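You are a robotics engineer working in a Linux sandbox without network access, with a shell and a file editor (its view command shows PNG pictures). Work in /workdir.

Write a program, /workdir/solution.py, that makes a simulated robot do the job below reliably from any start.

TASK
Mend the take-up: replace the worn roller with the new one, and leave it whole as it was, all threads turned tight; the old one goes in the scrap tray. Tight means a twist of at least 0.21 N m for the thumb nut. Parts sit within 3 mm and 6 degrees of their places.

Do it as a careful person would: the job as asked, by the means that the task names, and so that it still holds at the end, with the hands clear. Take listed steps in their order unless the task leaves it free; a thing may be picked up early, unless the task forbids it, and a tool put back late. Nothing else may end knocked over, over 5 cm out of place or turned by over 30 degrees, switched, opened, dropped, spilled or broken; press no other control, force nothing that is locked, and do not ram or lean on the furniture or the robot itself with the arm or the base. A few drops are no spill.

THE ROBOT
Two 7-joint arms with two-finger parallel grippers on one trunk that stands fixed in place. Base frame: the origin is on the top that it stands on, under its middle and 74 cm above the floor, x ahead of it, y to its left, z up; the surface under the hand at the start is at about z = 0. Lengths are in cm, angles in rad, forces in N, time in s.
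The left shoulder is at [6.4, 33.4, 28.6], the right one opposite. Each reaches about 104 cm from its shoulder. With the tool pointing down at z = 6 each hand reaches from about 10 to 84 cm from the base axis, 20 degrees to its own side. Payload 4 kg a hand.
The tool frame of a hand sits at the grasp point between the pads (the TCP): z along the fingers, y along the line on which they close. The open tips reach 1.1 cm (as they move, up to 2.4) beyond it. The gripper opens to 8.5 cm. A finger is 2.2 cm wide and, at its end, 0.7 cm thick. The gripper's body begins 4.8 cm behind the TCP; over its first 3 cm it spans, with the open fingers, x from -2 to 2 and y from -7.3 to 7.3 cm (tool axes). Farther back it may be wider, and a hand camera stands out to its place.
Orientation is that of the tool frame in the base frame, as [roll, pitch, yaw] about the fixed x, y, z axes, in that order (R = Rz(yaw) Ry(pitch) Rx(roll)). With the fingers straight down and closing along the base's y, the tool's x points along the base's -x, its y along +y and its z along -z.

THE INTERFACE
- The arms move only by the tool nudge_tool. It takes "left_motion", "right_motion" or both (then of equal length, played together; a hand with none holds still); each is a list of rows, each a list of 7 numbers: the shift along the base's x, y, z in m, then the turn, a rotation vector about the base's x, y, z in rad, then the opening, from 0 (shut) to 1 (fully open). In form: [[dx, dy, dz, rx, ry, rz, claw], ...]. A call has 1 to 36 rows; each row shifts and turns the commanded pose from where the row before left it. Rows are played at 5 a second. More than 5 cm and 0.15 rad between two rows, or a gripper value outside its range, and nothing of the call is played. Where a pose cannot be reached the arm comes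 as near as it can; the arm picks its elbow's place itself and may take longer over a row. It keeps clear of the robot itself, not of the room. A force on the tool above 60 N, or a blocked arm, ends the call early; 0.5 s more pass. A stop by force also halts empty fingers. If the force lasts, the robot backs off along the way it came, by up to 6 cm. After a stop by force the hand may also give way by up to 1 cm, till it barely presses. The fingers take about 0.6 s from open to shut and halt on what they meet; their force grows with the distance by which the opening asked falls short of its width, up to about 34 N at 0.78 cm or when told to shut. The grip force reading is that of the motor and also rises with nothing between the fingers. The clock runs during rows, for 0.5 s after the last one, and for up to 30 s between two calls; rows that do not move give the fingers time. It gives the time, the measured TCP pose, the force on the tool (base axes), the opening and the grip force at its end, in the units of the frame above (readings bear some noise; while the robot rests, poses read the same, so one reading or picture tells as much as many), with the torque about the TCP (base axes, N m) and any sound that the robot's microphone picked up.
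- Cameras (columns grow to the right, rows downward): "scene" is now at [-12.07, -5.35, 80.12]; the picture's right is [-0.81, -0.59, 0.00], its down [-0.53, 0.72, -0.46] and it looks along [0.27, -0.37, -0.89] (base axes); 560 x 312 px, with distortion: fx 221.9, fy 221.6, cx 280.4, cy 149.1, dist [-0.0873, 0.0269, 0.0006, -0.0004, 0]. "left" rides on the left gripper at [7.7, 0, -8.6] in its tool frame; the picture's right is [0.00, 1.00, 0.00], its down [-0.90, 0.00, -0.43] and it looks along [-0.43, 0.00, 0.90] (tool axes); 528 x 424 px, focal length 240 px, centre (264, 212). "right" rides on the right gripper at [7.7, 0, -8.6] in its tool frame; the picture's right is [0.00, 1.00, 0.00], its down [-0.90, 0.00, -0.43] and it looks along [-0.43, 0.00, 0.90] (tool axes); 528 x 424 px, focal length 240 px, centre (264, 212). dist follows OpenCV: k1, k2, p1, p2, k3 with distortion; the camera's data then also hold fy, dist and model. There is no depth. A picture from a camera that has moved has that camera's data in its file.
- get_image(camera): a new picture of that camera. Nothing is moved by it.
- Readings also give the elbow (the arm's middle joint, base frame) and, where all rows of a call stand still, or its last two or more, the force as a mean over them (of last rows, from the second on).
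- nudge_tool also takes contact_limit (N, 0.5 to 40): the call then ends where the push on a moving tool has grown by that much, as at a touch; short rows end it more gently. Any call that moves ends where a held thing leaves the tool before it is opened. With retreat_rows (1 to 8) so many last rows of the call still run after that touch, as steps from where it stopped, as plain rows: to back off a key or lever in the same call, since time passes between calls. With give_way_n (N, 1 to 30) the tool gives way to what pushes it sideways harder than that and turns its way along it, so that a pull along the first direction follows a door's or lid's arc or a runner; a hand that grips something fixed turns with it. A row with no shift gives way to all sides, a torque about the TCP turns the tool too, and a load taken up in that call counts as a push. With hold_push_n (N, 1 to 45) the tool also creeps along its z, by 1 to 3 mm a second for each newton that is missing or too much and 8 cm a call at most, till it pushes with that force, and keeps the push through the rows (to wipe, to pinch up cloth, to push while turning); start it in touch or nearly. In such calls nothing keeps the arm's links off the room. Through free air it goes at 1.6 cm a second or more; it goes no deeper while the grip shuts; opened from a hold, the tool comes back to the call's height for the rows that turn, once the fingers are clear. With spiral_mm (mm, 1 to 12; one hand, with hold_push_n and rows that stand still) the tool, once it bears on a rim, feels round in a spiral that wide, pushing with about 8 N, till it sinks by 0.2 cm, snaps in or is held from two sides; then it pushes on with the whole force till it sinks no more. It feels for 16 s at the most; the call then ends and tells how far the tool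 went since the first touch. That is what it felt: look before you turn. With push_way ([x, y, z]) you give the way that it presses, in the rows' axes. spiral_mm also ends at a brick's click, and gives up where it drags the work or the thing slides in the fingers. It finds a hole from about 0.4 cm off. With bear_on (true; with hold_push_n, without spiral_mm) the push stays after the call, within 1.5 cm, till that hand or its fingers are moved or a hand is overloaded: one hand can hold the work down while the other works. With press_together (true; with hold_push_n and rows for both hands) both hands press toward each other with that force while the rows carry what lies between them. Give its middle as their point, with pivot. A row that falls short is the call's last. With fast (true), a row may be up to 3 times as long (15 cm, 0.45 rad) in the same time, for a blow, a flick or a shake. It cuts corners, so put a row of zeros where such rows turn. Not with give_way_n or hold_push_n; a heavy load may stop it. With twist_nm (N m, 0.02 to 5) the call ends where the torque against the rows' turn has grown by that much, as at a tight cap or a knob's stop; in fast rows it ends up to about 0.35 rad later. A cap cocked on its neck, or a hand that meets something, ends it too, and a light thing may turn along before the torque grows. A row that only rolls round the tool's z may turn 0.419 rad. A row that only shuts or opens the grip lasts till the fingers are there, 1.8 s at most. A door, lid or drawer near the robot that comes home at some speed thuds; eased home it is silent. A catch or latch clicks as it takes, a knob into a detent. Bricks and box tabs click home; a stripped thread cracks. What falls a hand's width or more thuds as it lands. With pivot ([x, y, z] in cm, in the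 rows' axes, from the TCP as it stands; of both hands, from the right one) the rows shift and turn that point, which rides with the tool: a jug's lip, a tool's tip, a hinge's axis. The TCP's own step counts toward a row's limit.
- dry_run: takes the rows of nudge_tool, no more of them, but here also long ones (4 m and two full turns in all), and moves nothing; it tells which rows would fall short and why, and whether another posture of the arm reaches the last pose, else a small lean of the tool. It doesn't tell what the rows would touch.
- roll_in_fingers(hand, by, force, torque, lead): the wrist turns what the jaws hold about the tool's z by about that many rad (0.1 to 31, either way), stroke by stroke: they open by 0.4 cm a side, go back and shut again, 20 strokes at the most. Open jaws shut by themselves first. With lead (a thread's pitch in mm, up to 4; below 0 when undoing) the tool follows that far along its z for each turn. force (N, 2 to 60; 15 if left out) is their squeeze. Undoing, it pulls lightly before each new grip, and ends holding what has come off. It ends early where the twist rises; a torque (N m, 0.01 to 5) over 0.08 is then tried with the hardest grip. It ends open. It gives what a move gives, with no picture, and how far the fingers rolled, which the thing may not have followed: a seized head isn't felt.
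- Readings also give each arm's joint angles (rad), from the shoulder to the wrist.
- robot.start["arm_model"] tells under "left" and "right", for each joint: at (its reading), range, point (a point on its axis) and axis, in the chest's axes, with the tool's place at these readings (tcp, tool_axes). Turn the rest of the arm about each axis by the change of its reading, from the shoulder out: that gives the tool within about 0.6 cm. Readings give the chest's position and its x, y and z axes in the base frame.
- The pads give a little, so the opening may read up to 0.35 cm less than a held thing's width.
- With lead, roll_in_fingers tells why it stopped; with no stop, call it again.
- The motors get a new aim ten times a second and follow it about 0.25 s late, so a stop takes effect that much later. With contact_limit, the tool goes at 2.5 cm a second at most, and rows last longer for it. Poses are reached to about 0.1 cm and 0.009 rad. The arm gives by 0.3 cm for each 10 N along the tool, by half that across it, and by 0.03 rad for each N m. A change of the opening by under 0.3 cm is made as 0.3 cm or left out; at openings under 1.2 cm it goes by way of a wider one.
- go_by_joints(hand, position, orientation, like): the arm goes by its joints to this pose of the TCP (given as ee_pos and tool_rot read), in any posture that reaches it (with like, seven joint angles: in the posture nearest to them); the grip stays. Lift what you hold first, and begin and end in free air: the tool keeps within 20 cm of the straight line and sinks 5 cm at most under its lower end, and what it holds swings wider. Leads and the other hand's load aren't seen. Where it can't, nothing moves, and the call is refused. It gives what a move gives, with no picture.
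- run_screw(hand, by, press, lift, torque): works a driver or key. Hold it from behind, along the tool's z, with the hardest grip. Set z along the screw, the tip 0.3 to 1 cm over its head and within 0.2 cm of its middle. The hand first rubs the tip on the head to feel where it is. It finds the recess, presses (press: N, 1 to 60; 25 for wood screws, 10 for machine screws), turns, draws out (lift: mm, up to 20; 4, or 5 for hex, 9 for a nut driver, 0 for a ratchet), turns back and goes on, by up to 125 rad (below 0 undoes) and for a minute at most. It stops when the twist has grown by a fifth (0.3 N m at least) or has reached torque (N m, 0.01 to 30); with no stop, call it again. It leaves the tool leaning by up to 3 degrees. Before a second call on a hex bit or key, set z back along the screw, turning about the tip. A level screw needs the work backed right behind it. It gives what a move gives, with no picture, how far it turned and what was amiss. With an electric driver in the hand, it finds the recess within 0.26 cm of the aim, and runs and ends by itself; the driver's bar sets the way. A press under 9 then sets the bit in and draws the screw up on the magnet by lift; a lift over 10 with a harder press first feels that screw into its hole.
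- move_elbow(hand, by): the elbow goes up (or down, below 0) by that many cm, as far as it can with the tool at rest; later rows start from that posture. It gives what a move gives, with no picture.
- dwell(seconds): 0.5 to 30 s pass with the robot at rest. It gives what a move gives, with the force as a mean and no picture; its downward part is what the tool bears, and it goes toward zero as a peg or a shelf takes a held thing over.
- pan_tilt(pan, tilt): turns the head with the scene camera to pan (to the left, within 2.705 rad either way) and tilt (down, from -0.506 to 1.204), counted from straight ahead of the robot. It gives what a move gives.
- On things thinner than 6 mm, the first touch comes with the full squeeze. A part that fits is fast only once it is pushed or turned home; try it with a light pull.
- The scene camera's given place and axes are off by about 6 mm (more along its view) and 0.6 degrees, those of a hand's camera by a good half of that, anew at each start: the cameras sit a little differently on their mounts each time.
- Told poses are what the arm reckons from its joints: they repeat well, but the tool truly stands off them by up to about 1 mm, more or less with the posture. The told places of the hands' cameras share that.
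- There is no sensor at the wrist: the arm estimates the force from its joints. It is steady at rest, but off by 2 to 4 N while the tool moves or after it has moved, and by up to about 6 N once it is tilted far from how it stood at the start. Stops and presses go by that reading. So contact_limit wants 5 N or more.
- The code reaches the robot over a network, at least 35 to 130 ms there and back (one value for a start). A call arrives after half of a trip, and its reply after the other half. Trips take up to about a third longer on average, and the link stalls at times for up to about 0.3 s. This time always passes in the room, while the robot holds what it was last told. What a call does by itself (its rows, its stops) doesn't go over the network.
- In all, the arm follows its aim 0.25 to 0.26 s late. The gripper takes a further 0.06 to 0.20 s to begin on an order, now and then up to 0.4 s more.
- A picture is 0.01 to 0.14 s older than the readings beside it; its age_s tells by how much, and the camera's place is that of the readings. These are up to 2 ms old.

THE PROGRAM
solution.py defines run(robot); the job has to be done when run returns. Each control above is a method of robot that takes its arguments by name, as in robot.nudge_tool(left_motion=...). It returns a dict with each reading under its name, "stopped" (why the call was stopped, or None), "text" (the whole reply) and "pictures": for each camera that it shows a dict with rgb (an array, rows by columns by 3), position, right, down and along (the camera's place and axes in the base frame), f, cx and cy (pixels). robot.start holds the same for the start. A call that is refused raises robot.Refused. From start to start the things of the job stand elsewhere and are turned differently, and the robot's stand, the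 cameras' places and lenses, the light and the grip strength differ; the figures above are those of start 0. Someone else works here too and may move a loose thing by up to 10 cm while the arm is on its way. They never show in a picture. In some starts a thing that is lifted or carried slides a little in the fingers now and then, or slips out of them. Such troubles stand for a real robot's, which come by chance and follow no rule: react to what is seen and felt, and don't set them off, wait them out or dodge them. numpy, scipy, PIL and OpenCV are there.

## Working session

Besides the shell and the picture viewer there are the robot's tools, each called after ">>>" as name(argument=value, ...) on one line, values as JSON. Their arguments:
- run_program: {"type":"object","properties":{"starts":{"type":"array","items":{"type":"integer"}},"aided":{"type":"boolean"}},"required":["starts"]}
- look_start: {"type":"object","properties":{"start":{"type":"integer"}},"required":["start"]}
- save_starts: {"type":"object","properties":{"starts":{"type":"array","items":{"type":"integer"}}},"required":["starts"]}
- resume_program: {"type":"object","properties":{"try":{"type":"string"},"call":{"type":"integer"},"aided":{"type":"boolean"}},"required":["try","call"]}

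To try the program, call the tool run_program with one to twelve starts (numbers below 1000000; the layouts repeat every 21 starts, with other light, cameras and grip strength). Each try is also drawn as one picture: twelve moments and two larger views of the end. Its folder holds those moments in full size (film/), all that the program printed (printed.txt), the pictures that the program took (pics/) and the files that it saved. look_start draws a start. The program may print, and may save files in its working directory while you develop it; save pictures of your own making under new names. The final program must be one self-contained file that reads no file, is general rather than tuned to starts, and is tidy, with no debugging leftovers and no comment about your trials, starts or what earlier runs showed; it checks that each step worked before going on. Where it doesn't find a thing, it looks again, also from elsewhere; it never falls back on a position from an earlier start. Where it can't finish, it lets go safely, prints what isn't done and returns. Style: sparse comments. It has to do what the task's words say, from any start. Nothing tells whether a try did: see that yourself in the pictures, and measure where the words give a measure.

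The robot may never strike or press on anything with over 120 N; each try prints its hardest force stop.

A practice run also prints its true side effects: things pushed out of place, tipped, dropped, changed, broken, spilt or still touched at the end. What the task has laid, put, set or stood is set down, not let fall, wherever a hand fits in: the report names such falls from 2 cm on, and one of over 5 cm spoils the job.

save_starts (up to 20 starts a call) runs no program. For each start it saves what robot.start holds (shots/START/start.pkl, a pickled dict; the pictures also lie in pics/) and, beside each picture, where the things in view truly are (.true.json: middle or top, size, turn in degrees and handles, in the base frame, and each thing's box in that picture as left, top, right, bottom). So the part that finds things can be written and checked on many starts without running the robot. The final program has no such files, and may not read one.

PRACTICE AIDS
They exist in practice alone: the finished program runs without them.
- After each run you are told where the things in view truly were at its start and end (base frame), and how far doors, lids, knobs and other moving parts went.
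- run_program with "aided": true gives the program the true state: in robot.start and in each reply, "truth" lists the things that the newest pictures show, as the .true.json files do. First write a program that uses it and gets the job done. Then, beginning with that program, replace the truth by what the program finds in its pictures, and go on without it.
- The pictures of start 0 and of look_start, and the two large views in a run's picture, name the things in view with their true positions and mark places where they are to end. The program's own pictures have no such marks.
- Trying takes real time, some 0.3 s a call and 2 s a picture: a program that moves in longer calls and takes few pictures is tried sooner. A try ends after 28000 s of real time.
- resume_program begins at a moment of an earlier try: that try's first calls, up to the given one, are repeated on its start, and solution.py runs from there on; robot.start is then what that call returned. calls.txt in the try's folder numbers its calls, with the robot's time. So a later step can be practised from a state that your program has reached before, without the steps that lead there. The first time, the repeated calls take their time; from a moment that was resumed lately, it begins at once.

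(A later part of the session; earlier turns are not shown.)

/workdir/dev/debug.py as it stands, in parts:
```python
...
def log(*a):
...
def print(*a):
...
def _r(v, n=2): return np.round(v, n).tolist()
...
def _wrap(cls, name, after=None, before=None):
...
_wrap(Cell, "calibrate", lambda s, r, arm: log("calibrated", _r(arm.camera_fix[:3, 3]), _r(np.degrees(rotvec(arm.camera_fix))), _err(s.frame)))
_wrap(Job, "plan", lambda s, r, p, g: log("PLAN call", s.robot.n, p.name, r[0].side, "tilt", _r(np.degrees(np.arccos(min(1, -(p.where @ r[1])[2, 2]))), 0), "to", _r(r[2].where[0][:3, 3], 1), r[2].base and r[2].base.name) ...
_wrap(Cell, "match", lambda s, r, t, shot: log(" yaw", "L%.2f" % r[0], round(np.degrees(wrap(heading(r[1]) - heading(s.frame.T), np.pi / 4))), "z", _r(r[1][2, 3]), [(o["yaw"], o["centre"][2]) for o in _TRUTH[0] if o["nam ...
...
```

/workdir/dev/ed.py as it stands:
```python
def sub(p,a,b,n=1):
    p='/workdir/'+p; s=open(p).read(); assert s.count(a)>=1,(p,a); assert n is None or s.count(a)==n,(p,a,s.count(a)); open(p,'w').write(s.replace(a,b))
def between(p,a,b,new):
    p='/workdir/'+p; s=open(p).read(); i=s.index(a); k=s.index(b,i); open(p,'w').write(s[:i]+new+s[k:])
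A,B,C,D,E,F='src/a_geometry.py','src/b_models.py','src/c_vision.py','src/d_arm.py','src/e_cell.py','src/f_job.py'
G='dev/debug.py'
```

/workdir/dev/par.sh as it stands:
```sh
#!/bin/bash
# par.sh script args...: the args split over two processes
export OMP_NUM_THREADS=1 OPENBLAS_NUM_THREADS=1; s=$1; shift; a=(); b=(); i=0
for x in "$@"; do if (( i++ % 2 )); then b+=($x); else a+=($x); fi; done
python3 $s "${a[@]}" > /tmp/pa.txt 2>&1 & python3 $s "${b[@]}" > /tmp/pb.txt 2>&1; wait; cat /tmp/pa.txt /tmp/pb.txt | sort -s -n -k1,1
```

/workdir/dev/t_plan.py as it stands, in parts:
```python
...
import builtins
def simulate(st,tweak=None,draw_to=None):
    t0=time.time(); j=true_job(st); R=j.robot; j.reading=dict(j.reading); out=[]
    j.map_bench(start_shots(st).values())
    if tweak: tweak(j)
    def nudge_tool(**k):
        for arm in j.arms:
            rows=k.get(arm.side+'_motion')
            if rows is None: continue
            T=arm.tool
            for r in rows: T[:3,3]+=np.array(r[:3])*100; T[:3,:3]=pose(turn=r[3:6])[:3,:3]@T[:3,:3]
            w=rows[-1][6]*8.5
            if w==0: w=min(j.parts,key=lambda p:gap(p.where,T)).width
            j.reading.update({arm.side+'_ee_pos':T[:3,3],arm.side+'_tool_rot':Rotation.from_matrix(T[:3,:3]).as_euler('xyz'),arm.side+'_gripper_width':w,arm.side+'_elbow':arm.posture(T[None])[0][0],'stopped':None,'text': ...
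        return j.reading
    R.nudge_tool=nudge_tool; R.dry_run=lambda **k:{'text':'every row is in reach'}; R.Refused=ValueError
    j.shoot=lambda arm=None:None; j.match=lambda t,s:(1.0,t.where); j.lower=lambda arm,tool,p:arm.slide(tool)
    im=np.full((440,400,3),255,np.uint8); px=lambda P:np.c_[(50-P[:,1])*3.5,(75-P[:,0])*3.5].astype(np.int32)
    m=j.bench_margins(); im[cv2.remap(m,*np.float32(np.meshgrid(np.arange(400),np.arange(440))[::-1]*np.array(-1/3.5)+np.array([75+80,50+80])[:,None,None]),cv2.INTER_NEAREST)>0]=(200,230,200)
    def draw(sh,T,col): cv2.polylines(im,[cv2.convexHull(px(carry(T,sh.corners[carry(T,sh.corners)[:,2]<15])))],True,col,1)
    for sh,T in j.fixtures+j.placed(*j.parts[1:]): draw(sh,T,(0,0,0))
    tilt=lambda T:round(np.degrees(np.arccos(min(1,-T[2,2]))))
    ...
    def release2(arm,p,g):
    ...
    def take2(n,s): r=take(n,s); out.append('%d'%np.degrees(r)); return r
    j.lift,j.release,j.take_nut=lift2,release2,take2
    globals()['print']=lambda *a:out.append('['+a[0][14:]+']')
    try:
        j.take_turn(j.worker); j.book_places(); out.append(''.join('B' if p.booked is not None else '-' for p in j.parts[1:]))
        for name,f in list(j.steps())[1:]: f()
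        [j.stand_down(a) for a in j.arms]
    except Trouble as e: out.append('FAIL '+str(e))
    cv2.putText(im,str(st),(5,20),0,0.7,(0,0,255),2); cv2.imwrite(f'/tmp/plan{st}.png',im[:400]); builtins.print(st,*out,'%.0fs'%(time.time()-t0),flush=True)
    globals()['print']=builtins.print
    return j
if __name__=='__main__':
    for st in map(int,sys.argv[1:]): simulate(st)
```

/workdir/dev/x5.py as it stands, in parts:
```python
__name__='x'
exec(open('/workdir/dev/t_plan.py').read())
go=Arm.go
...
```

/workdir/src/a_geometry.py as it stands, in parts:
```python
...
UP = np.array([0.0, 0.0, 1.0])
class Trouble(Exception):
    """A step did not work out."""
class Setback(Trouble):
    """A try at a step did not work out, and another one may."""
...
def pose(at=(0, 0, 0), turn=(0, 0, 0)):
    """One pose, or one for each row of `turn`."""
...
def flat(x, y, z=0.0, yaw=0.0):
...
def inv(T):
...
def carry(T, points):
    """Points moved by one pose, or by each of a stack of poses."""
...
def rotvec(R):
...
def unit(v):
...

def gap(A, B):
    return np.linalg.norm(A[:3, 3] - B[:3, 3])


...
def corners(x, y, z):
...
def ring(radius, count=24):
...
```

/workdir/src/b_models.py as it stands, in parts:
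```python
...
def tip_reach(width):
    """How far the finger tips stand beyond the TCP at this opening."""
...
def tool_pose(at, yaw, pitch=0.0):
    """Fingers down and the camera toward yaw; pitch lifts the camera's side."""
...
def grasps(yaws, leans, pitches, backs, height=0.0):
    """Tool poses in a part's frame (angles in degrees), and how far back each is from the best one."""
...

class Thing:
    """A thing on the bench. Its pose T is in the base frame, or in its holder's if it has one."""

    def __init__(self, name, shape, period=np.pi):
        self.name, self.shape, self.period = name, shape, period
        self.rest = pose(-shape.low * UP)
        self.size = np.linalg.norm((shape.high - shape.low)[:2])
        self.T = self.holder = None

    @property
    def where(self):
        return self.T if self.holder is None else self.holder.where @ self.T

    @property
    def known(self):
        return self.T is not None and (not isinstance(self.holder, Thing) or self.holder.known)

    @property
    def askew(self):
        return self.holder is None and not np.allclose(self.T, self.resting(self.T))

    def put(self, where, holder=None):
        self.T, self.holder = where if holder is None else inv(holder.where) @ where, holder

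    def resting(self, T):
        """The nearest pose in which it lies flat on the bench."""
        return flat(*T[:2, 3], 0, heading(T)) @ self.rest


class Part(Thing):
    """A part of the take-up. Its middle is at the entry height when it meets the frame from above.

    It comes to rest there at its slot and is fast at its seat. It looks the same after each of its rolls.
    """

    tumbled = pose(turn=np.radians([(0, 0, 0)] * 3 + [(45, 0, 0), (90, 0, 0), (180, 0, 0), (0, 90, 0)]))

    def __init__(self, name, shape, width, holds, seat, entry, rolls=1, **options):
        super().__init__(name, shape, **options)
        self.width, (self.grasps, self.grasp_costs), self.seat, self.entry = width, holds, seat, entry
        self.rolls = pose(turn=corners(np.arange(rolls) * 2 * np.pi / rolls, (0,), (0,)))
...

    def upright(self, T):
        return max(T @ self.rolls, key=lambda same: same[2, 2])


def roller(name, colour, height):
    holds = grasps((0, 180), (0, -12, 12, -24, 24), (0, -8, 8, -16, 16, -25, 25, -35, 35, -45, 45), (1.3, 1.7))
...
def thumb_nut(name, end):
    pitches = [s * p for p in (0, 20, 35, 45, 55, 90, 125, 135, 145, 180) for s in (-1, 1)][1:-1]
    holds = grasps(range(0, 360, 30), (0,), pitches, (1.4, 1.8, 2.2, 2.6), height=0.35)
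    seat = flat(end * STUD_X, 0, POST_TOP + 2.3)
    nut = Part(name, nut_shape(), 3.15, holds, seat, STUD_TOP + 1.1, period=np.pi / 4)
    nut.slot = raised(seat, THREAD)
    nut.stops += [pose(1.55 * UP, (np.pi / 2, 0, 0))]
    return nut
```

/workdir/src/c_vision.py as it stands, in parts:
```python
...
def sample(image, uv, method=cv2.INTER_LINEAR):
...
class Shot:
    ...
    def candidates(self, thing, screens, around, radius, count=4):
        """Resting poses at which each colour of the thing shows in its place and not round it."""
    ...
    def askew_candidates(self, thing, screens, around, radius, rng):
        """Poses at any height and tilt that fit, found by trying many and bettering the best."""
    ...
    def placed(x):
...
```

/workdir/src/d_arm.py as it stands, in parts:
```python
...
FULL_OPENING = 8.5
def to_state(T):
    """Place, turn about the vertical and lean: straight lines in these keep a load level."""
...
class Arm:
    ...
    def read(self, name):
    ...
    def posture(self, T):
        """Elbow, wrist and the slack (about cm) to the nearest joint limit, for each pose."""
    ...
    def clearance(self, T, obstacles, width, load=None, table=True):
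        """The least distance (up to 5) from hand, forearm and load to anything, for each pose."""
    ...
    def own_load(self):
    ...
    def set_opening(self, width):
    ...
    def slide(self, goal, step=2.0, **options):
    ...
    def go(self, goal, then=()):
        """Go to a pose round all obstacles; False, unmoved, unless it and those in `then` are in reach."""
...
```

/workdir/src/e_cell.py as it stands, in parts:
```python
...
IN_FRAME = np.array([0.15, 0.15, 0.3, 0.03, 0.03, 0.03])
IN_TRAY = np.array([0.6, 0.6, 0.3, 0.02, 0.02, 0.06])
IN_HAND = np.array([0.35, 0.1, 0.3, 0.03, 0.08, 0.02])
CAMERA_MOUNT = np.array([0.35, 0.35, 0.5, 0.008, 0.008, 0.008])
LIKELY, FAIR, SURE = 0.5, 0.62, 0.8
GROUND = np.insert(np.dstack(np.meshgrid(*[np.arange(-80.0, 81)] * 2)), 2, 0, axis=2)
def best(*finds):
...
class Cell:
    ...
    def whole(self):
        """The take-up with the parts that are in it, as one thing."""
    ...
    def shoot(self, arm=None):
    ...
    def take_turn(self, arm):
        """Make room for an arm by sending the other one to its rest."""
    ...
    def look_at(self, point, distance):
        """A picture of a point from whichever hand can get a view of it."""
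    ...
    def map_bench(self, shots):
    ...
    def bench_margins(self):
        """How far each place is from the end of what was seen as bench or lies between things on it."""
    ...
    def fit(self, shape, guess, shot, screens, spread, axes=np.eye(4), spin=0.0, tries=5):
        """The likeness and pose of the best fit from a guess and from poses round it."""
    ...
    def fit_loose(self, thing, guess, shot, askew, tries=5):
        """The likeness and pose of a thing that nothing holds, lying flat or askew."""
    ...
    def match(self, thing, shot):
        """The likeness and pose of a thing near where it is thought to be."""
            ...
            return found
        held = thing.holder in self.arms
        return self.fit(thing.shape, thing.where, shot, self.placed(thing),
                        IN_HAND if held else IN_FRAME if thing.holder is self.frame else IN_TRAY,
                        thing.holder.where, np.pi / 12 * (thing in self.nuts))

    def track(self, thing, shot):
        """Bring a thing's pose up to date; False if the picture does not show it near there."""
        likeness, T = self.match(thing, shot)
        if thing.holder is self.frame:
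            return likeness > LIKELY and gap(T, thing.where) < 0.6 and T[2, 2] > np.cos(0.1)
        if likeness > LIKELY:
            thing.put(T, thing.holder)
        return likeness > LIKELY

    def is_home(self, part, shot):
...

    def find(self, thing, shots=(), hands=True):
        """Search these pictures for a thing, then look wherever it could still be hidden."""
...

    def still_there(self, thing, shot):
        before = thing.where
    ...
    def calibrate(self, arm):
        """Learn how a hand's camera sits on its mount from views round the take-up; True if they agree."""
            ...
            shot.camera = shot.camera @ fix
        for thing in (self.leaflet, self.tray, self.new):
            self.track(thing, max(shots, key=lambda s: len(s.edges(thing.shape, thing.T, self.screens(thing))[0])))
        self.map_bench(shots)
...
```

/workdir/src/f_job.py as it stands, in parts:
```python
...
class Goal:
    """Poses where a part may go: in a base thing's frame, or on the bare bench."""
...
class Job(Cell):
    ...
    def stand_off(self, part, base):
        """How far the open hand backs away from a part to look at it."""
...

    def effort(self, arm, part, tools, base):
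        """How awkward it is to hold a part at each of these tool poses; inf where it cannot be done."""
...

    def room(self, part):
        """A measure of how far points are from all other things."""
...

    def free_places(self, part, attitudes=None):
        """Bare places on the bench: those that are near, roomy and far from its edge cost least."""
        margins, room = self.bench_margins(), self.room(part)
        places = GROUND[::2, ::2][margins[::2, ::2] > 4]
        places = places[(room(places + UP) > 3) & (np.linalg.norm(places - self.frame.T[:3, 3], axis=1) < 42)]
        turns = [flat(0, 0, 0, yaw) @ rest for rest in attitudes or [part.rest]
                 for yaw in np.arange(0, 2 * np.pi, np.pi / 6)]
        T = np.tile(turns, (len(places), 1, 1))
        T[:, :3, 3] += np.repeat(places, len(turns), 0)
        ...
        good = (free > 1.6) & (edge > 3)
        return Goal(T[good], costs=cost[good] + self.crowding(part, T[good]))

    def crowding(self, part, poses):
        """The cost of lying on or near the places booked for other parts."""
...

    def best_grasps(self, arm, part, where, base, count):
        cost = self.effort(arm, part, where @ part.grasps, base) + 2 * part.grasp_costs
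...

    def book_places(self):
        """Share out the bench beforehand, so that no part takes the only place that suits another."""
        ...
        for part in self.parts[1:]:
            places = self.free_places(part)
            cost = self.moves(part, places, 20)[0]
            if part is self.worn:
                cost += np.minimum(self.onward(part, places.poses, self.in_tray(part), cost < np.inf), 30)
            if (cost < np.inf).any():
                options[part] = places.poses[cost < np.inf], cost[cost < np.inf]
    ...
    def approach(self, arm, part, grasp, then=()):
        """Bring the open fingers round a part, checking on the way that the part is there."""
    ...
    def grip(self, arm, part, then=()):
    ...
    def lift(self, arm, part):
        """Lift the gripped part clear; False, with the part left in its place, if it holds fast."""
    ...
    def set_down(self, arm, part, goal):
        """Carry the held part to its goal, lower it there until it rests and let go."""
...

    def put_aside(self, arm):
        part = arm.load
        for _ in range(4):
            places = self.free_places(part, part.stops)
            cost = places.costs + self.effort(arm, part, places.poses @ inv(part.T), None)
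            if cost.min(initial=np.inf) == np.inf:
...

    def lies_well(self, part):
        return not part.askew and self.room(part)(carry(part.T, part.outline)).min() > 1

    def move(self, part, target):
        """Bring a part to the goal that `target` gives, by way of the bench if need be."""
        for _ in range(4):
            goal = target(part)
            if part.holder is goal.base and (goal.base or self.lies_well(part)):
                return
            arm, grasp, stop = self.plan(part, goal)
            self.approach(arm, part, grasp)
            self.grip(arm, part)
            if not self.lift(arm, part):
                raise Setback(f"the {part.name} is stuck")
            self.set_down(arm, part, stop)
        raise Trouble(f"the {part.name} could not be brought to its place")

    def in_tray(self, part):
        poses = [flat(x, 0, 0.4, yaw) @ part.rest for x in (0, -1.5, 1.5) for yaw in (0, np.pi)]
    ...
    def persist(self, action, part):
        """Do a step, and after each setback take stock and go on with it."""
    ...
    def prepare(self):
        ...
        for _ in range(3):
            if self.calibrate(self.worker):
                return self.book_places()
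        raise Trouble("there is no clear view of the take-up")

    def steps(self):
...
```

```bash
cd /workdir; cp -r src /tmp/src_bak1; python3 - <<'P'
exec(open('dev/ed.py').read())
# nuts
sub(B,"    nut.stops += [pose(1.55 * UP, (np.pi / 2, 0, 0))]\n","    nut.stops += [pose(1.55 * UP, (np.pi / 2, 0, 0)) @ flat(0, 0, 0, spin) for spin in np.radians((0, 60, 120))]\n")
between(F,"    def effort(self","    def room(self",'''    def leaning(self, arm, part, tools, base):
        """The cost of the hand's lean at each of these tool poses; inf where it is too much."""
        tilt = np.arccos(np.clip(-tools[:, 2, 2], -1, 1))
        cost = 6 * tilt + 6 * np.abs(tools[:, 2, 1]) + 30 * np.maximum(tilt - 0.45, 0) * (base is self.frame)
        good = (tilt < 1) & (np.abs(tools[:, 2, 1]) < 0.45)
        over_bench = arm.clearance(tools[good], [], part.width) + 0.4 * (part is arm.load)
        good[good] = over_bench > (0.55 if base is self.tray else 0.15)
        return np.where(good, cost, np.inf)

    def effort(self, arm, part, tools, base):
        """How awkward it is to hold a part at each of these tool poses; inf where it cannot be done."""
        back = pose(-UP * self.stand_off(part, base))
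        cost = self.leaning(arm, part, tools, base)
        good = cost < np.inf
        slack = np.minimum(arm.posture(tools[good])[2], arm.posture(tools[good] @ back)[2])
        cost[good] += 0.4 * np.maximum(3 - slack, 0)
        good[good] = slack > 0
        lifted = [p for p in self.parts if base is self.frame and p.holder is base and p.T[2, 3] > part.seat[2, 3] + 2]
        obstacles = self.obstacles(arm, part, *lifted, at_rest=True)
        room = np.minimum(*[arm.clearance(T[good], obstacles, part.width + 2.2, table=False)
                            for T in (tools, tools @ back)])
        cost[good] += 1.5 * np.maximum(2.5 - room, 0)
        good[good] = room + 0.4 * (part is arm.load) > (0.3 if base else 0.8)
        for T in arm.refused:
            cost += 4 * (np.linalg.norm((tools - T)[:, :3] * (1, 1, 1, 0.15), axis=(1, 2)) < 0.6)
        return np.where(good, cost, np.inf)

''')
between(F,"    def free_places(self","        margins, room",'''    def free_places(self, part):
        """Bare places on the bench: those that are near, roomy and far from its edge cost least."""
''')
sub(F,'''        turns = [flat(0, 0, 0, yaw) @ rest for rest in attitudes or [part.rest]
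                 for yaw in np.arange(0, 2 * np.pi, np.pi / 6)]
''','''        turns = [flat(0, 0, 0, yaw) @ rest for rest in (part.stops if part.toppled else [part.rest])
                 for yaw in np.arange(0, 2 * np.pi, np.pi / 6)]
''')
sub(F,"        return Goal(T[good], costs=cost[good] + self.crowding(part, T[good]))","        return Goal(T[good], costs=cost[good] + self.crowding(part, T[good]) + 20 * (1 - T[good, 2, 2]))")
between(F,"    def best_grasps(self","    def book_places",'''    def best_grasps(self, arm, part, where, base, others, count):
        """The grasps that suit a part here, and also at each of the attitudes among its other poses."""
        cost = self.effort(arm, part, where @ part.grasps, base) + 2 * part.grasp_costs
        attitudes, chosen = others[np.unique(others[:, 2].round(2) + 0.0, axis=0, return_index=True)[1]], set()
        for T in attitudes:
            both = cost + self.leaning(arm, part, T @ part.grasps, None)
            chosen |= {i for i in np.argsort(both)[:count // len(attitudes)] if both[i] < np.inf}
        return [(part.grasps[i], cost[i]) for i in sorted(chosen, key=cost.__getitem__)]

    def moves(self, part, goal, count):
        """For each of the goal's poses the easiest way there in one go: cost, arm and grasp."""
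        cost, ways = np.full(len(goal.poses), np.inf), np.empty(len(goal.poses), object)
        for arm in self.arms:
            if arm is self.worker or goal.base is not self.frame and part.holder is not self.frame:
                for grasp, first in self.best_grasps(arm, part, part.where, part.holder, goal.where, count):
                    total = first + goal.costs + 3 * (arm is not self.worker)
                    useful = total < cost
                    total[useful] += self.effort(arm, part, goal.where[useful] @ grasp, goal.base)
                    for i in np.flatnonzero(total < cost):
                        cost[i], ways[i] = total[i], (arm, grasp)
        return cost, ways

    def onward(self, part, stops, goal, wanted):
        """The cost of going on to a goal from each of the wanted stops."""
        cost = np.full(len(stops), np.inf)
        for arm in [self.worker] if goal.base is self.frame else self.arms:
            for i in np.argsort(goal.costs)[:3]:
                for grasp, last in self.best_grasps(arm, part, goal.where[i], goal.base, stops, 8):
                    last += goal.costs[i] + 3 * (arm is not self.worker)
                    useful = wanted & (last < cost)
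                    cost[useful] = np.minimum(cost[useful], last + self.effort(arm, part, stops[useful] @ grasp, None))
        return cost

    def plan(self, part, goal):
        """Arm, grasp and goal of the next move: straight there, or to a place for changing the grasp."""
        cost, ways = self.moves(part, goal, 60 if goal.base or part.toppled else 20)
        if goal.base and cost.min() > 14:
            stops = self.free_places(part)
            total, first_ways = self.moves(part, stops, 20)
            total += self.onward(part, stops.poses, goal, total < total.min(initial=np.inf) + 15)
            if total.min(initial=np.inf) < cost.min() - 4:
                cost, ways, goal = total, first_ways, stops
        if cost.min(initial=np.inf) == np.inf:
            raise Trouble(f"no arm can take the {part.name} where it has to go")
        return *ways[cost.argmin()], Goal(goal.poses[cost.argmin()], goal.base)

''')
sub(F,"            places = self.free_places(part, part.stops)\n","            places = self.free_places(part)\n")
between(F,"    def lies_well","    def in_tray",'''    def lies_well(self, part):
        return self.room(part)(carry(part.T, part.bulk)).min() > 1

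    def move(self, part, target):
        """Bring a part to the goal that `target` gives, by way of the bench if need be."""
        for _ in range(6):
            goal = target(part)
            if part.holder is goal.base and (goal.base or self.lies_well(part)):
                return
            arm, grasp, stop = self.plan(part, self.free_places(part) if part.toppled else goal)
            self.approach(arm, part, grasp)
            self.grip(arm, part)
            if not self.lift(arm, part):
                raise Setback(f"the {part.name} is stuck")
            self.set_down(arm, part, stop)
        raise Trouble(f"the {part.name} could not be brought to its place")

''')
sub(B,'''    def upright(self, T):
''','''    @property
    def toppled(self):
        return self.where[2, 2] < 0.6

    def upright(self, T):
''')
# home
between(E,"    def track(self","    def find(self",'''    def at_home(self, part, shot):
        """The likeness of a part in its place in the take-up."""
        home = part.where if part.holder is self.frame else self.frame.T @ part.slot
        likeness, T = self.fit(part.shape, home, shot, self.placed(part), IN_FRAME, self.frame.T,
                               np.pi / 12 * (part in self.nuts))
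        return likeness * (gap(T, home) < 0.6 and T[2, 2] > np.cos(0.1)), T

    def track(self, thing, shot):
        """Bring a thing's pose up to date; False if the picture does not show it near there."""
        likeness, T = self.match(thing, shot)
        if likeness > LIKELY and thing.holder is not self.frame:
            thing.put(T, thing.holder)
        return likeness > LIKELY

    def spot(self, thing, shots, around, radius):
        """Search pictures for a thing: flat on the bench and, for a lost part, in its place or askew."""
        model, screens, finds = self.whole() if thing is self.frame else thing, self.screens(thing), []
        lost = thing in self.parts and thing.known
        for shot in shots:
            if lost and gap(pose(around), self.frame.T) < 24:
                likeness = self.at_home(thing, shot)[0]
                finds.append((likeness * (likeness > (LIKELY if thing.holder is self.frame else GOOD)), None))
                if likeness > SURE:
                    break
            for score, guess in shot.candidates(model, screens, around, radius):
                likeness, T = self.fit_loose(thing, guess, shot, False, 3)
                finds.append((likeness * (likeness > LIKELY) * (0.5 + 0.5 * score), T))
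                if likeness > SURE:
                    break
            else:
                near = lost and gap(shot.camera, pose(around)) < 55
                for guess in shot.askew_candidates(thing, screens, around, radius, self.rng) if near else []:
                    likeness, T = best(*[self.fit_loose(thing, thing.upright(guess), shot, askew, 1) for askew in (0, 1)])
                    finds.append((likeness * (likeness > FAIR), T))
        score, T = best((0, None), *finds)
        if score == 0:
            return False
        if T is None:
            if thing.holder is not self.frame:
                thing.T, thing.holder = thing.slot, self.frame
            return True
        if thing.known and thing.period == np.pi and T[:3, 0] @ thing.where[:3, 0] < 0:
            T = T @ flat(0, 0, 0, np.pi)
        thing.put(T)
        if thing in self.parts and self.tray.known:
            if (np.abs(carry(inv(self.tray.T) @ T, thing.bulk)) < self.tray.shape.high + (0, 0, 2.5)).all():
                thing.put(T, self.tray)
        return True

''')
sub(E,"LIKELY, FAIR, SURE = 0.5, 0.62, 0.8","LIKELY, FAIR, GOOD, SURE = 0.5, 0.62, 0.72, 0.8")
sub(E,'''        held = thing.holder in self.arms
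        return self.fit(thing.shape, thing.where, shot, self.placed(thing),
                        IN_HAND if held else IN_FRAME if thing.holder is self.frame else IN_TRAY,
                        thing.holder.where, np.pi / 12 * (thing in self.nuts))
''','''        if thing.holder is self.frame:
            return self.at_home(thing, shot)
        return self.fit(thing.shape, thing.where, shot, self.placed(thing),
                        IN_TRAY if thing.holder is self.tray else IN_HAND, thing.holder.where,
                        np.pi / 12 * (thing in self.nuts))
''')
sub(E,'''        for thing in (self.leaflet, self.tray, self.new):
''','''        for thing in (self.leaflet, self.new):
''')
sub(F,'''            if self.calibrate(self.worker):
                return self.book_places()
''','''            if self.calibrate(self.worker):
                self.look_again(self.tray)
                return self.book_places()
''')
sub(E,'''    def still_there(self''','''    def look_again(self, thing):
        shot = self.look_at(thing.where[:3, 3] + UP, 8 + thing.size)
        if shot:
            self.map_bench([shot])
            self.find(thing, [shot])

    def still_there(self''')
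P
grep -n "outline\b" src/*.py | head -20; dev/par.sh dev/t_plan.py 0 8 13 5
```

```text
src/a_geometry.py:112:    """Edges of a closed outline that is drawn on a face."""
src/a_geometry.py:121:    """Edges of a level outline, counterclockwise, between a top or bottom face and its walls."""
src/b_models.py:161:        self.outline = self.bulk[self.bulk[:, 2] == shape.low[2]] * (1, 1, 0)
src/c_vision.py:105:        """From 0 to 1: how well outline and colours bear out a shape at this pose."""
src/c_vision.py:110:        outline = (np.exp(-0.5 * offset ** 2) * np.minimum(strength / 0.25, 1)).mean()
src/c_vision.py:114:        return outline * min(1, 0.8 + 0.8 * np.mean(votes)) if votes else 0.0
src/c_vision.py:164:        outline = np.bincount(i[seen], hits, len(poses)) / np.bincount(i, 0.25 + 0.75 * seen, len(poses))
src/c_vision.py:168:        return outline * colours * np.exp(-np.maximum(np.abs(footing - 0.25) - 0.55, 0) / 4)
src/f_job.py:66:        outline = carry(T, part.outline)
src/f_job.py:67:        free, edge = room(outline).min(1), sample(margins, (outline - GROUND[0, 0])[..., :2]).min(1)
src/f_job.py:78:                free = other.shape.distance(carry(inv(other.booked), carry(poses, part.outline)), 0).min(1)
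0 BBBBB 157 firL0/0 67 secL0/0 briL0/0 steL0/0 worL0/0 worR0/0 newR0/0 newL0/0 steL0/0 briL0/0 secL0/0 -67 firL0/0 -157 23s
5 BBBBB 157 firL0/0 67 secL0/0 briL0/0 steL0/0 worL0/0 worR0/0 newR0/0 newL0/0 steL0/0 briL0/0 secL0/0 -67 firL0/0 -157 22s
8 BBBBB 157 firR0/0 157 secR0/0 briR0/0 steR8/8 worR12/12 newL0/0 newR14/14 steR8/8 briR0/0 secR0/0 -157 firR0/0 -157 17s
13 BBBBB 157 firL0/0 157 secL0/0 briL0/0 steL0/0 worL0/0 worR0/0 newL24/24 steL0/0 briL0/0 secL0/0 -157 firL0/0 -157 17s
```

```bash
cd /workdir; python3 - <<'P'
s=open('dev/t_plan.py').read()
s=s.replace("def simulate(st,tweak=None,draw_to=None):","def simulate(st,tweak=None,body=None):")
s=s.replace("""        j.take_turn(j.worker); j.book_places(); out.append(''.join('B' if p.booked is not None else '-' for p in j.parts[1:]))
        for name,f in list(j.steps())[1:]: f()
""","""        j.take_turn(j.worker)
        if body: body(j,out)
        else:
            j.book_places(); out.append(''.join('B' if p.booked is not None else '-' for p in j.parts[1:]))
            for name,f in list(j.steps())[1:]: f()
""")
open('dev/t_plan.py','w').write(s)
P
cat > dev/t_tumble.py <<'P'
src=open('/workdir/dev/t_plan.py').read(); exec(src[:src.index("if __name__")])
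def body(j,out):
    rng=np.random.default_rng(st)
    n=j.nuts[0]
    j.worn.put(j.in_tray(j.worn).where[0],j.tray); j.new.T,j.new.holder=j.new.seat,j.frame
    for k in range(4):
        while True:
            xy=j.frame.T[:2,3]+rng.normal(0,11,2); side=k%2
            T=flat(*xy,1.55 if side else 1.1,rng.uniform(0,7))@pose(turn=(np.pi/2 if side else np.pi,0,0))@flat(0,0,0,rng.uniform(0,7))
            if j.room(n)(carry(T,n.bulk)).min()>0.3 and sample(j.bench_margins(),(xy-GROUND[0,0,:2])[None,None])[0,0]>2: break
        n.put(T); out.append('| %s r%.1f'%('side' if side else 'up',j.room(n)(carry(T,n.bulk)).min()))
        try: j.persist(lambda p:j.move(p,j.in_frame),n)
        except Exception as e: out.append('FAIL %s %s'%(str(e)[:12],np.round(xy)))
for st in map(int,sys.argv[1:]): simulate(st,body=body)
P
dev/par.sh dev/t_tumble.py 0 1 2 3 8 13
```

```text
0 | up r11.7 [the left arm cannot get at the first thumb nut.] FAIL 'NoneType' o [-14. -19.] | side r1.9 FAIL no arm can t [10. -2.] | up r1.8 firL35/55 firL35/35 firR55/35 firL0/0 | side r0.7 firL36/55 firL20/20 27s
1 | up r0.7 FAIL no arm can t [13. -6.] | side r3.7 FAIL no arm can t [ 19. -10.] | up r0.9 FAIL no arm can t [  1. -17.] | side r1.9 firR38/35 firR35/35 firR35/35 firR35/35 firR35/35 firR35/35 FAIL the first th [5. 7.] 11s
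2 | up r3.5 firR35/55 firL0/0 firL0/0 firL0/0 firL0/0 firL0/0 FAIL the first th [34.  4.] | side r1.6 FAIL no arm can t [24. -6.] | up r5.0 firR45/45 firR35/35 firR35/35 firR35/35 firR35/35 firR35/35 FAIL the first th [ -5. -25.] | side r6.3 FAIL no arm can t [26. -0.] 42s
3 | up r5.6 firL35/55 firR55/35 firR0/0 firL0/0 | side r6.1 FAIL no arm can t [ 3. 20.] | up r0.5 FAIL no arm can t [  9. -24.] | side r5.2 firL35/55 firL20/20 24s
8 | up r2.6 firR45/45 firR0/0 firR0/0 firR0/0 firR0/0 firR0/0 FAIL the first th [-5. -9.] | side r7.8 firR37/55 firR0/0 | up r7.1 firL45/45 firR0/0 firL45/45 firR0/0 | side r3.2 FAIL no arm can t [14. 22.] 26s
13 | up r10.4 firR35/55 firR35/55 firL35/35 | side r1.7 FAIL no arm can t [ 27. -11.] | up r1.0 FAIL no arm can t [ 28. -11.] | side r0.5 FAIL no arm can t [16.  1.] 8s
```

```bash
cd /workdir; python3 - <<'P'
exec(open('dev/ed.py').read())
between(B,"class Thing:","def roller(name",'''class Thing:
    """A thing on the bench. Its pose T is in the base frame, or in its holder's if it has one."""

    def __init__(self, name, shape, period=np.pi, sides=UP[None]):
        self.name, self.shape, self.period = name, shape, period
        self.attitudes = np.array([pose(-(shape.corners @ up).min() * UP, onto(up, UP)) for up in sides])
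        self.rest = self.attitudes[0]
        self.size = np.linalg.norm((shape.high - shape.low)[:2])
        self.T = self.holder = None

    @property
    def where(self):
        return self.T if self.holder is None else self.holder.where @ self.T

    @property
    def known(self):
        return self.T is not None and (not isinstance(self.holder, Thing) or self.holder.known)

    @property
    def askew(self):
        return self.holder is None and not np.allclose(self.T, self.resting(self.T), atol=0.01)

    def put(self, where, holder=None):
        self.T, self.holder = where if holder is None else inv(holder.where) @ where, holder

    def resting(self, T):
        """The nearest pose in which it lies on the bench with one of its sides up."""
        *up, height = max(self.attitudes[:, 2], key=lambda row: row[:3] @ T[2, :3])
        return pose((*T[:2, 3], height), rotvec(T @ pose(turn=onto(up, T[2, :3]))))


class Part(Thing):
    """A part of the take-up. Its middle is at the entry height when it meets the frame from above.

    It comes to rest there at its slot and is fast at its seat. It looks the same after each of its rolls.
    """

    tumbled = pose(turn=np.radians([(0, 0, 0)] * 3 + [(45, 0, 0), (90, 0, 0), (180, 0, 0), (0, 90, 0)]))

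    def __init__(self, name, shape, width, holds, seat, entry, rolls=1, period=np.pi, rim_sides=4):
        super().__init__(name, shape, period, np.vstack([UP, np.insert(ring(1, rim_sides), 2, 0, axis=1), -UP]))
        self.width, (self.grasps, self.grasp_costs), self.seat, self.entry = width, holds, seat, entry
        self.rolls = pose(turn=corners(np.arange(rolls) * 2 * np.pi / rolls, (0,), (0,)))
        counts = np.ceil((shape.high - shape.low) / 2.5).astype(int) + 1
        self.bulk = corners(*[np.linspace(*span) for span in zip(shape.low, shape.high, counts)])
        self.outline = self.bulk[self.bulk[:, 2] == shape.low[2]] * (1, 1, 0)
        self.looseness = 0.8 / np.sqrt((shape.high ** 2).sum() - shape.high ** 2)
        self.booked, self.slot = None, seat

    @property
    def topples(self):
        """By how many quarter turns it is from upright."""
        return round(1 - self.where[2, 2])

    def upright(self, T):
        return max(T @ self.rolls, key=lambda same: same[2, 2])


''')
sub(B,"grasps(range(0, 360, 30), (0,), pitches","grasps(np.arange(16) * 22.5, (0,), pitches")
sub(B,"STUD_TOP + 1.1, period=np.pi / 4)","STUD_TOP + 1.1, period=np.pi / 4, rim_sides=16)")
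sub(B,"    nut.stops += [pose(1.55 * UP, (np.pi / 2, 0, 0)) @ flat(0, 0, 0, spin) for spin in np.radians((0, 60, 120))]\n","")
sub(A,'''def gap(A, B):''','''def onto(a, b):
    """The least turn that takes one direction onto another."""
    axis = np.cross(a, b)
    return unit(axis + (1e-8, 0, 0)) * np.arctan2(np.linalg.norm(axis), np.dot(a, b))


def gap(A, B):''')
sub(F,"    def free_places(self, part):","    def free_places(self, part, topples=0):")
between(F,"        turns = [flat(0, 0, 0, yaw) @ rest for rest in (part","        outline = carry",'''        turns = [flat(0, 0, 0, yaw) @ rest for rest in part.attitudes if round(1 - rest[2, 2]) == topples
                 for yaw in np.arange(0, 2 * np.pi, np.pi / 6)]
        T = np.tile(turns, (len(places), 1, 1))
        T[:, :3, 3] += np.repeat(places, len(turns), 0)
        T = self.rng.permutation(T)[:9000]
''')
sub(F," + 20 * (1 - T[good, 2, 2]))",")")
between(F,"    def best_grasps(self","    def book_places",'''    def best_grasps(self, arm, part, start, end, count):
        """Grasps that suit one of the start's poses and one of the end's attitudes, and their costs."""
        some = np.argsort(start.costs + self.rng.uniform(0, 6, len(start.costs)))[:30]
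        cost = np.min([start.costs[i] + self.effort(arm, part, start.where[i] @ part.grasps, start.base)
                       for i in some], 0) + 2 * part.grasp_costs
        attitudes = end.where[np.unique(end.where[:, 2].round(2) + 0.0, axis=0, return_index=True)[1]]
        both = cost + np.min([self.leaning(arm, part, T @ part.grasps, end.base) for T in attitudes], 0)
        return [(part.grasps[i], cost[i]) for i in np.argsort(both)[:count] if both[i] < np.inf]

    def moves(self, part, start, end, count=20):
        """For each of the end's poses the easiest way between it and the start: cost, arm and grasp."""
        cost, ways = np.full(len(end.poses), np.inf), np.empty(len(end.poses), object)
        for arm in [self.worker] if self.frame in (start.base, end.base) else self.arms:
            for grasp, first in self.best_grasps(arm, part, start, end, count) if len(start.poses) and len(cost) else []:
                total = first + end.costs + 3 * (arm is not self.worker)
                useful = total < np.minimum(cost, cost.min() + 15)
                total[useful] += self.effort(arm, part, end.where[useful] @ grasp, end.base)
                for i in np.flatnonzero(useful & (total < cost)):
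                    cost[i], ways[i] = total[i], (arm, grasp)
        return cost, ways

    def plan(self, part, goal):
        """Arm, grasp and goal of the next move: straight there, or to a place for changing the grasp."""
        here = Goal(part.T, part.holder)
        cost, ways = self.moves(part, here, goal, 60 if goal.base else 20)
        if (goal.base or part.topples) and cost.min(initial=np.inf) > 14:
            stops = self.free_places(part, part.topples)
            stops.costs, first_ways = self.moves(part, here, stops)
            total = self.moves(part, goal, stops)[0]
            if total.min(initial=np.inf) < cost.min(initial=np.inf) - 4:
                cost, ways, goal = total, first_ways, stops
        if cost.min(initial=np.inf) == np.inf:
            raise Trouble(f"no arm can take the {part.name} where it has to go")
        return *ways[cost.argmin()], Goal(goal.poses[cost.argmin()], goal.base)

''')
sub(F,'''            cost = self.moves(part, places, 20)[0]
            if part is self.worn:
                cost += np.minimum(self.onward(part, places.poses, self.in_tray(part), cost < np.inf), 30)
''','''            cost = places.costs = self.moves(part, Goal(part.T, part.holder), places)[0]
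            if part is self.worn:
                cost = np.minimum(self.moves(part, self.in_tray(part), places)[0], cost + 30)
''')
sub(F,"            places = self.free_places(part)\n            cost = places.costs + self.effort","            places = self.free_places(part, part.topples)\n            cost = places.costs + self.effort")
sub(F,"self.free_places(part) if part.toppled else goal)","self.free_places(part, part.topples - 1) if part.topples else goal)")
P
sed -i 's/    j.shoot=lambda arm=None:None;/    j.shoot=lambda arm=None:None; j.recover=lambda p:[j.put_aside(a) if a.load else j.withdraw(a) for a in j.arms];/' dev/t_plan.py
dev/par.sh dev/t_tumble.py 0 1 2 3 8 13
```

```text
0 | up r11.7 firL35 [the left arm cannot bring the first thumb nut to its place.]/35 firL35 [the left arm cannot bring the first thumb nut to its place.]/35 firL35/55 [the left arm cannot get at the first thumb nut.] [the left arm cannot get at the first thumb nut.] [the left arm cannot get at the first thumb nut.] firL0/0 firL45/45 firL0/0 | side r1.9 FAIL no arm can t [10. -2.] | up r1.8 firL35/55 firL35/35 firL55 [the left arm cannot bring the first thumb nut to its place.]/55 firL55/35 firL20/20 | side r0.7 firL35/55 firL20/20 72s
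1 | up r0.7 firL35/55 firL22/0 firL35/55 firL20/20 | side r3.7 firL16/0 firL55/35 firL20/20 | up r0.9 firR45/49 firL0/0 firL35/55 firL20/20 | side r1.9 firR38/35 firL35/55 firL20/20 43s
2 | up r3.5 firL45/45 firL45/45 firL0/0 | side r1.6 firR43/55 firL0/0 | up r5.0 firL55/35 firL35/35 firL45/45 firL0/0 | side r6.3 firL6/0 firL45/45 firL0/0 34s
3 | up r5.6 firL45/45 firR45/45 firR0/0 firL0/0 | side r6.1 firR18/0 firL45/45 firL0/0 | up r0.5 FAIL no arm can t [  9. -24.] | side r5.2 firL37/55 firL20/20 39s
8 | up r2.6 firR35/55 firR0/0 firR35/55 firR0/0 | side r7.8 firR37/55 firR0/0 | up r7.1 firR35/55 firR0/0 firR45/45 firR0/0 | side r3.2 FAIL no arm can t [14. 22.] 30s
13 | up r10.4 firL45/45 firR55/35 firR0/0 firL0/0 | side r1.7 firR40/35 firL55/35 firL35/35 | up r1.0 firL0/0 firR35/55 firR35/55 firL0/0 | side r0.5 FAIL no arm can t [16.  1.] 41s
```

```bash
cd /workdir; python3 - <<'P'
exec(open('dev/ed.py').read())
sub(F,'''    def effort(self, arm, part, tools, base):
''','''    def effort(self, arm, part, tools, base, shut=False):
''')
sub(F,'''        room = np.minimum(*[arm.clearance(T[good], obstacles, part.width + 2.2, table=False)
''','''        room = np.minimum(*[arm.clearance(T[good], obstacles, 0 if shut else part.width + 2.2, table=False)
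''')
sub(F,'''        if cost.min(initial=np.inf) == np.inf:
            raise Trouble(f"no arm can take the {part.name} where it has to go")
        return *ways[cost.argmin()], Goal(goal.poses[cost.argmin()], goal.base)
''','''        if cost.min(initial=np.inf) == np.inf:
            return None, None, None
        return *ways[cost.argmin()], Goal(goal.poses[cost.argmin()], goal.base)

    def plan_drag(self, part):
        """Arm, tool pose and shift for pulling a part into the open, and over if it stands on edge."""
        bulk, room, margins = carry(part.where, part.bulk), self.room(part), self.bench_margins()
        pulls = np.insert(ring(6, 16), 2, 0, axis=1)
        free = np.array([room(bulk + share * pulls[:, None]).min(1) for share in (0, 0.3, 0.6, 1)])
        edge = sample(margins, (bulk + pulls[:, None] - GROUND[0, 0])[..., :2]).min(1)
        costs = (0.12 * np.maximum(11 - edge, 0) ** 2 - free.sum(0) - 0.7 * np.abs(pulls @ part.where[:3, 2])
                 + 50 * np.maximum(np.minimum(free[0], 0.5) - free.min(0), 0))
        spots = carry(part.where, corners(part.shape.high[0] * np.array([0, -0.6, 0.6]), (0,), (0.2,)))
        spots[:, 2] = [bulk[np.linalg.norm((bulk - spot)[:, :2], axis=1) < 3, 2].max() for spot in spots]
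        tools = np.array([tool_pose(spot, yaw, pitch) @ pose(-tip_reach(0) * UP) for spot in spots
                          for yaw in np.arange(0, 2 * np.pi, np.pi / 8) for pitch in (0, -0.3, 0.3, -0.6, 0.6)])
        off_middle = np.repeat([0, 4, 4], len(tools) // 3)
        options = [(0.0 - np.inf, None)]
        for arm in self.arms:
            first = off_middle + self.effort(arm, part, tools, None, shut=True)
            for pull, cost in zip(pulls, costs):
                total = first + cost + self.effort(arm, part, pose(pull) @ tools, None, shut=True)
                options.append((-total.min(), (arm, tools[total.argmin()], pull)))
        way = best(*options)[1]
        if way is None or part.holder is self.frame:
            raise Trouble(f"no arm can take the {part.name} where it has to go")
        return way
''')
sub(F,"options = [(0.0 - np.inf, None)]","options = [(-np.inf, None)]")
sub(F,'''    def put_aside(self, arm):''','''    def drag(self, part):
        """Shift a part that no grasp suits under the tips of the shut fingers."""
        arm, tool, pull = self.plan_drag(part)
        self.take_turn(arm)
        arm.set_opening(FULL_OPENING / 2)
        back = pose(-8 * UP)
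        if not arm.go(tool @ back, [tool, pose(pull) @ tool]):
            raise Setback(f"the {arm.side} arm cannot get at the {part.name}")
        planned = part.where
        if not self.still_there(part, self.shoot(arm)):
            raise Setback(f"the {part.name} is not where it was")
        tool = pose(part.where[:3, 3] - planned[:3, 3]) @ tool
        arm.set_opening(0)
        arm.slide(tool @ pose(-2 * UP), 0.5, contact_limit=6)
        arm.slide(tool @ pose(UP), 0.15, contact_limit=6)
        arm.slide(pose(pull) @ arm.tool, 0.4, hold_push_n=7, push_way=[0, 0, -1])
        part.put(pose(pull) @ part.where)
        arm.slide(pose(pull) @ tool @ back, 1.5)
        arm.set_opening(FULL_OPENING / 2)
        self.find(part, [self.shoot(arm)])

    def put_aside(self, arm):''')
sub(F,'''            self.approach(arm, part, grasp)
            self.grip(arm, part)
''','''            if arm is None:
                self.drag(part)
                continue
            self.approach(arm, part, grasp)
            self.grip(arm, part)
''')
sub(F,"        for _ in range(6):\n            goal = target(part)","        for _ in range(9):\n            goal = target(part)")
sub(G,'''_wrap(Job, "plan", lambda s, r, p, g: log(''','''_wrap(Job, "plan_drag", lambda s, r, p: log("DRAG call", s.robot.n, p.name, r[0].side, "tilt", _r(np.degrees(np.arccos(min(1, -r[1][2, 2]))), 0), _r(r[1][:3, 3], 1), _r(r[2], 1)))
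_wrap(Job, "plan", lambda s, r, p, g: r[0] and log(''')
sub(G,'''"to", _r(r[2].where[0][:3, 3], 1), r[2].base and r[2].base.name))''','''"to", _r(r[2].where[0][:3, 3], 1), r[2].base and r[2].base.name, p.topples or ""))''')
s=open('dev/t_plan.py').read()
s=s.replace("    j.lift,j.release,j.take_nut=","    pd=j.plan_drag; j.find=lambda *a:None\n    def pd2(p): r=pd(p); out.append(f'drag{r[0].side[0].upper()}{tilt(r[1])}'); return r\n    j.plan_drag=pd2\n    j.lift,j.release,j.take_nut=")
open('dev/t_plan.py','w').write(s)
P
dev/par.sh dev/t_tumble.py 0 3 8 13 4 19
```

```text
0 | up r11.7 firL35 [the left arm cannot bring the first thumb nut to its place.]/35 firL35 [the left arm cannot bring the first thumb nut to its place.]/35 firL35/55 [the left arm cannot get at the first thumb nut.] [the left arm cannot get at the first thumb nut.] [the left arm cannot get at the first thumb nut.] firL0/0 firL45/45 firL0/0 | side r1.9 dragL34 firL36/35 firL45/45 [the left arm cannot get at the first thumb nut.] [the left arm cannot get at the first thumb nut.] [the left arm cannot get at the first thumb nut.] [the left arm cannot get at the first thumb nut.] [the left arm cannot get at the first thumb nut.] [the left arm cannot get at the first thumb nut.] firL20/20 | up r1.8 firL35/55 firL22/23 firL45/45 firL0/0 | side r0.7 firL35/55 firL20/20 104s
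3 | up r5.6 firL45/45 firR45/45 firR0/0 firL0/0 | side r6.1 firR18/0 firL45/45 firL0/0 | up r0.5 FAIL no arm can t [  9. -24.] | side r5.2 firL37/55 firL20/20 39s
4 | up r5.8 [the left arm cannot get at the first thumb nut.] firR45/49 firL0/0 firL35/55 firL20/20 | side r5.7 firR11/0 firL35/55 firL20/20 | up r0.5 FAIL no arm can t [  6. -24.] | side r5.2 firR42/55 firL20/20 49s
8 | up r2.6 firR35/55 firR0/0 firR35/55 firR0/0 | side r7.8 firR37/55 firR0/0 | up r7.1 firR35/55 firR0/0 firR45/45 firR0/0 | side r3.2 dragR0 firR12/0 firR45/45 firR0/0 39s
13 | up r10.4 firL45/45 firR55/35 firR0/0 firL0/0 | side r1.7 firR40/35 firL55/35 firL35/35 | up r1.0 firL0/0 firR35/55 firR35/55 firL0/0 | side r0.5 dragR0 dragR0 firR2/0 firL41/55 firL20/20 51s
19 | up r5.6 firR35/55 firR0/0 firR45/45 firR0/0 | side r0.8 dragR0 firR35/55 firR0/0 | up r1.7 firR45/45 firL23/0 firR45/45 firR0/0 | side r1.8 dragR17 firR7/0 firL45/45 firR0/0 43s
```

```bash
cd /workdir; cat > /tmp/d1.py <<'P'
src=open('/workdir/dev/t_tumble.py').read(); exec(src[:src.index("for st in map")])
go=Arm.go
def go2(s,goal,then=()):
    r=go(s,goal,then)
    if not r:
        a,b=to_state(s.tool),to_state(goal); ob=s.cell.obstacles(s)
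        def post(T):
            e,w,sl=s.posture(T[None]); x,z=T[:3,0],T[:3,2]; fore=unit(w-e)[0]; hinge=unit(np.cross(fore,z)); side=unit(np.cross(UP,w[0]-s.shoulder))
            return 'sl %.1f cl %.1f span %.0f bend %.2f roll %.2f hs %.2f'%(sl[0],s.clearance(T[None],ob,s.width,s.own_load())[0],np.linalg.norm(w-s.shoulder),np.arccos(fore@z),np.arctan2(x@hinge,x@np.cross(z,hinge)),hinge@side)
        builtins.print(s.side,a.round(2),post(s.tool),'\n   ->',b.round(2),post(goal))
    return r
Arm.go=go2
st=0; simulate(0,body=body)
P
OMP_NUM_THREADS=1 python3 /tmp/d1.py
```

```text
left [-12.59 -18.58   5.05  -2.8   -0.    -0.61] sl 7.4 cl 2.5 span 46 bend 0.61 roll -2.23 hs 0.37 
   -> [ -9.44 -19.81   4.86   3.01  -0.     0.96] sl 8.1 cl 1.6 span 64 bend 1.54 roll -0.72 hs 0.72
left [ -6.75 -17.84   5.05  -3.01   0.    -0.61] sl 12.1 cl 2.5 span 49 bend 0.81 roll -2.27 hs 0.61 
   -> [ -9.15 -19.12   4.86   2.49  -0.     0.96] sl 7.9 cl 1.6 span 51 bend 1.09 roll -0.56 hs 0.40
left [-11.94 -12.95   7.34   3.01  -0.     0.96] sl 8.3 cl 1.9 span 61 bend 1.54 roll -0.61 hs 0.76 
   -> [ -4.14 -17.76  10.54  -0.13   0.39   0.  ] sl 7.9 cl 1.7 span 64 bend 1.54 roll 1.62 hs 1.00
left [-11.94 -12.95   7.34   3.01  -0.     0.96] sl 8.3 cl 1.9 span 61 bend 1.54 roll -0.61 hs 0.76 
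   -> [ -3.66 -14.04  10.89   3.01  -0.    -0.  ] sl 12.9 cl 2.1 span 50 bend 0.84 roll -1.50 hs 1.00
left [-11.94 -12.95   7.34   3.01  -0.     0.96] sl 8.3 cl 1.9 span 61 bend 1.54 roll -0.61 hs 0.76 
   -> [ -3.66 -14.04  10.89   3.01  -0.    -0.  ] sl 12.9 cl 2.1 span 50 bend 0.84 roll -1.50 hs 1.00
left [-17.75 -12.68   8.1    2.62  -0.     0.79] sl 8.8 cl 3.0 span 55 bend 1.21 roll -0.73 hs 0.71 
   -> [ -8.81 -16.42  10.28   3.01   0.    -0.35] sl 14.2 cl 5.0 span 52 bend 0.91 roll -1.91 hs 0.90
left [-17.75 -12.68   8.1    2.62  -0.     0.79] sl 8.8 cl 3.0 span 55 bend 1.21 roll -0.73 hs 0.71 
   -> [ -8.81 -16.42  10.28  -0.13  -0.     0.35] sl 14.2 cl 5.0 span 52 bend 0.91 roll 1.23 hs 0.90
left [-17.75 -12.68   8.1    2.62  -0.     0.79] sl 8.8 cl 3.0 span 55 bend 1.21 roll -0.73 hs 0.71 
   -> [-10.04 -18.55  10.28   2.23  -0.    -0.35] sl 9.5 cl 2.0 span 62 bend 1.32 roll -2.43 hs 0.97
left [-17.75 -12.68   8.1    2.62  -0.     0.79] sl 8.8 cl 3.0 span 55 bend 1.21 roll -0.73 hs 0.71 
   -> [-10.04 -18.55  10.28  -0.92   0.     0.35] sl 10.7 cl 2.0 span 62 bend 1.32 roll 0.72 hs 0.97
left [-17.75 -12.68   8.1    2.62  -0.     0.79] sl 8.8 cl 3.0 span 55 bend 1.21 roll -0.73 hs 0.71 
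   -> [ -8.81 -16.42  10.28   3.01   0.    -0.35] sl 14.2 cl 5.0 span 52 bend 0.91 roll -1.91 hs 0.90
left [-17.75 -12.68   8.1    2.62  -0.     0.79] sl 8.8 cl 3.0 span 55 bend 1.21 roll -0.73 hs 0.71 
   -> [ -8.81 -16.42  10.28  -0.13  -0.     0.35] sl 14.2 cl 5.0 span 52 bend 0.91 roll 1.23 hs 0.90
0 | up r11.7 firL35 [the left arm cannot bring the first thumb nut to its place.]/35 firL35 [the left arm cannot bring the first thumb nut to its place.]/35 firL35/55 [the left arm cannot get at the first thumb nut.] [the left arm cannot get at the first thumb nut.] [the left arm cannot get at the first thumb nut.] firL0/0 firL45/45 firL0/0 | side r1.9 dragL34 firL36/35 firL45/45 [the left arm cannot get at the first thumb nut.] [the left arm cannot get at the first thumb nut.] [the left arm cannot get at the first thumb nut.] [the left arm cannot get at the first thumb nut.] [the left arm cannot get at the first thumb nut.] [the left arm cannot get at the first thumb nut.] firL20/20 | up r1.8 firL35/55 firL22/23 firL45/45 firL0/0 | side r0.7 firL35/55 firL20/20 97s
```

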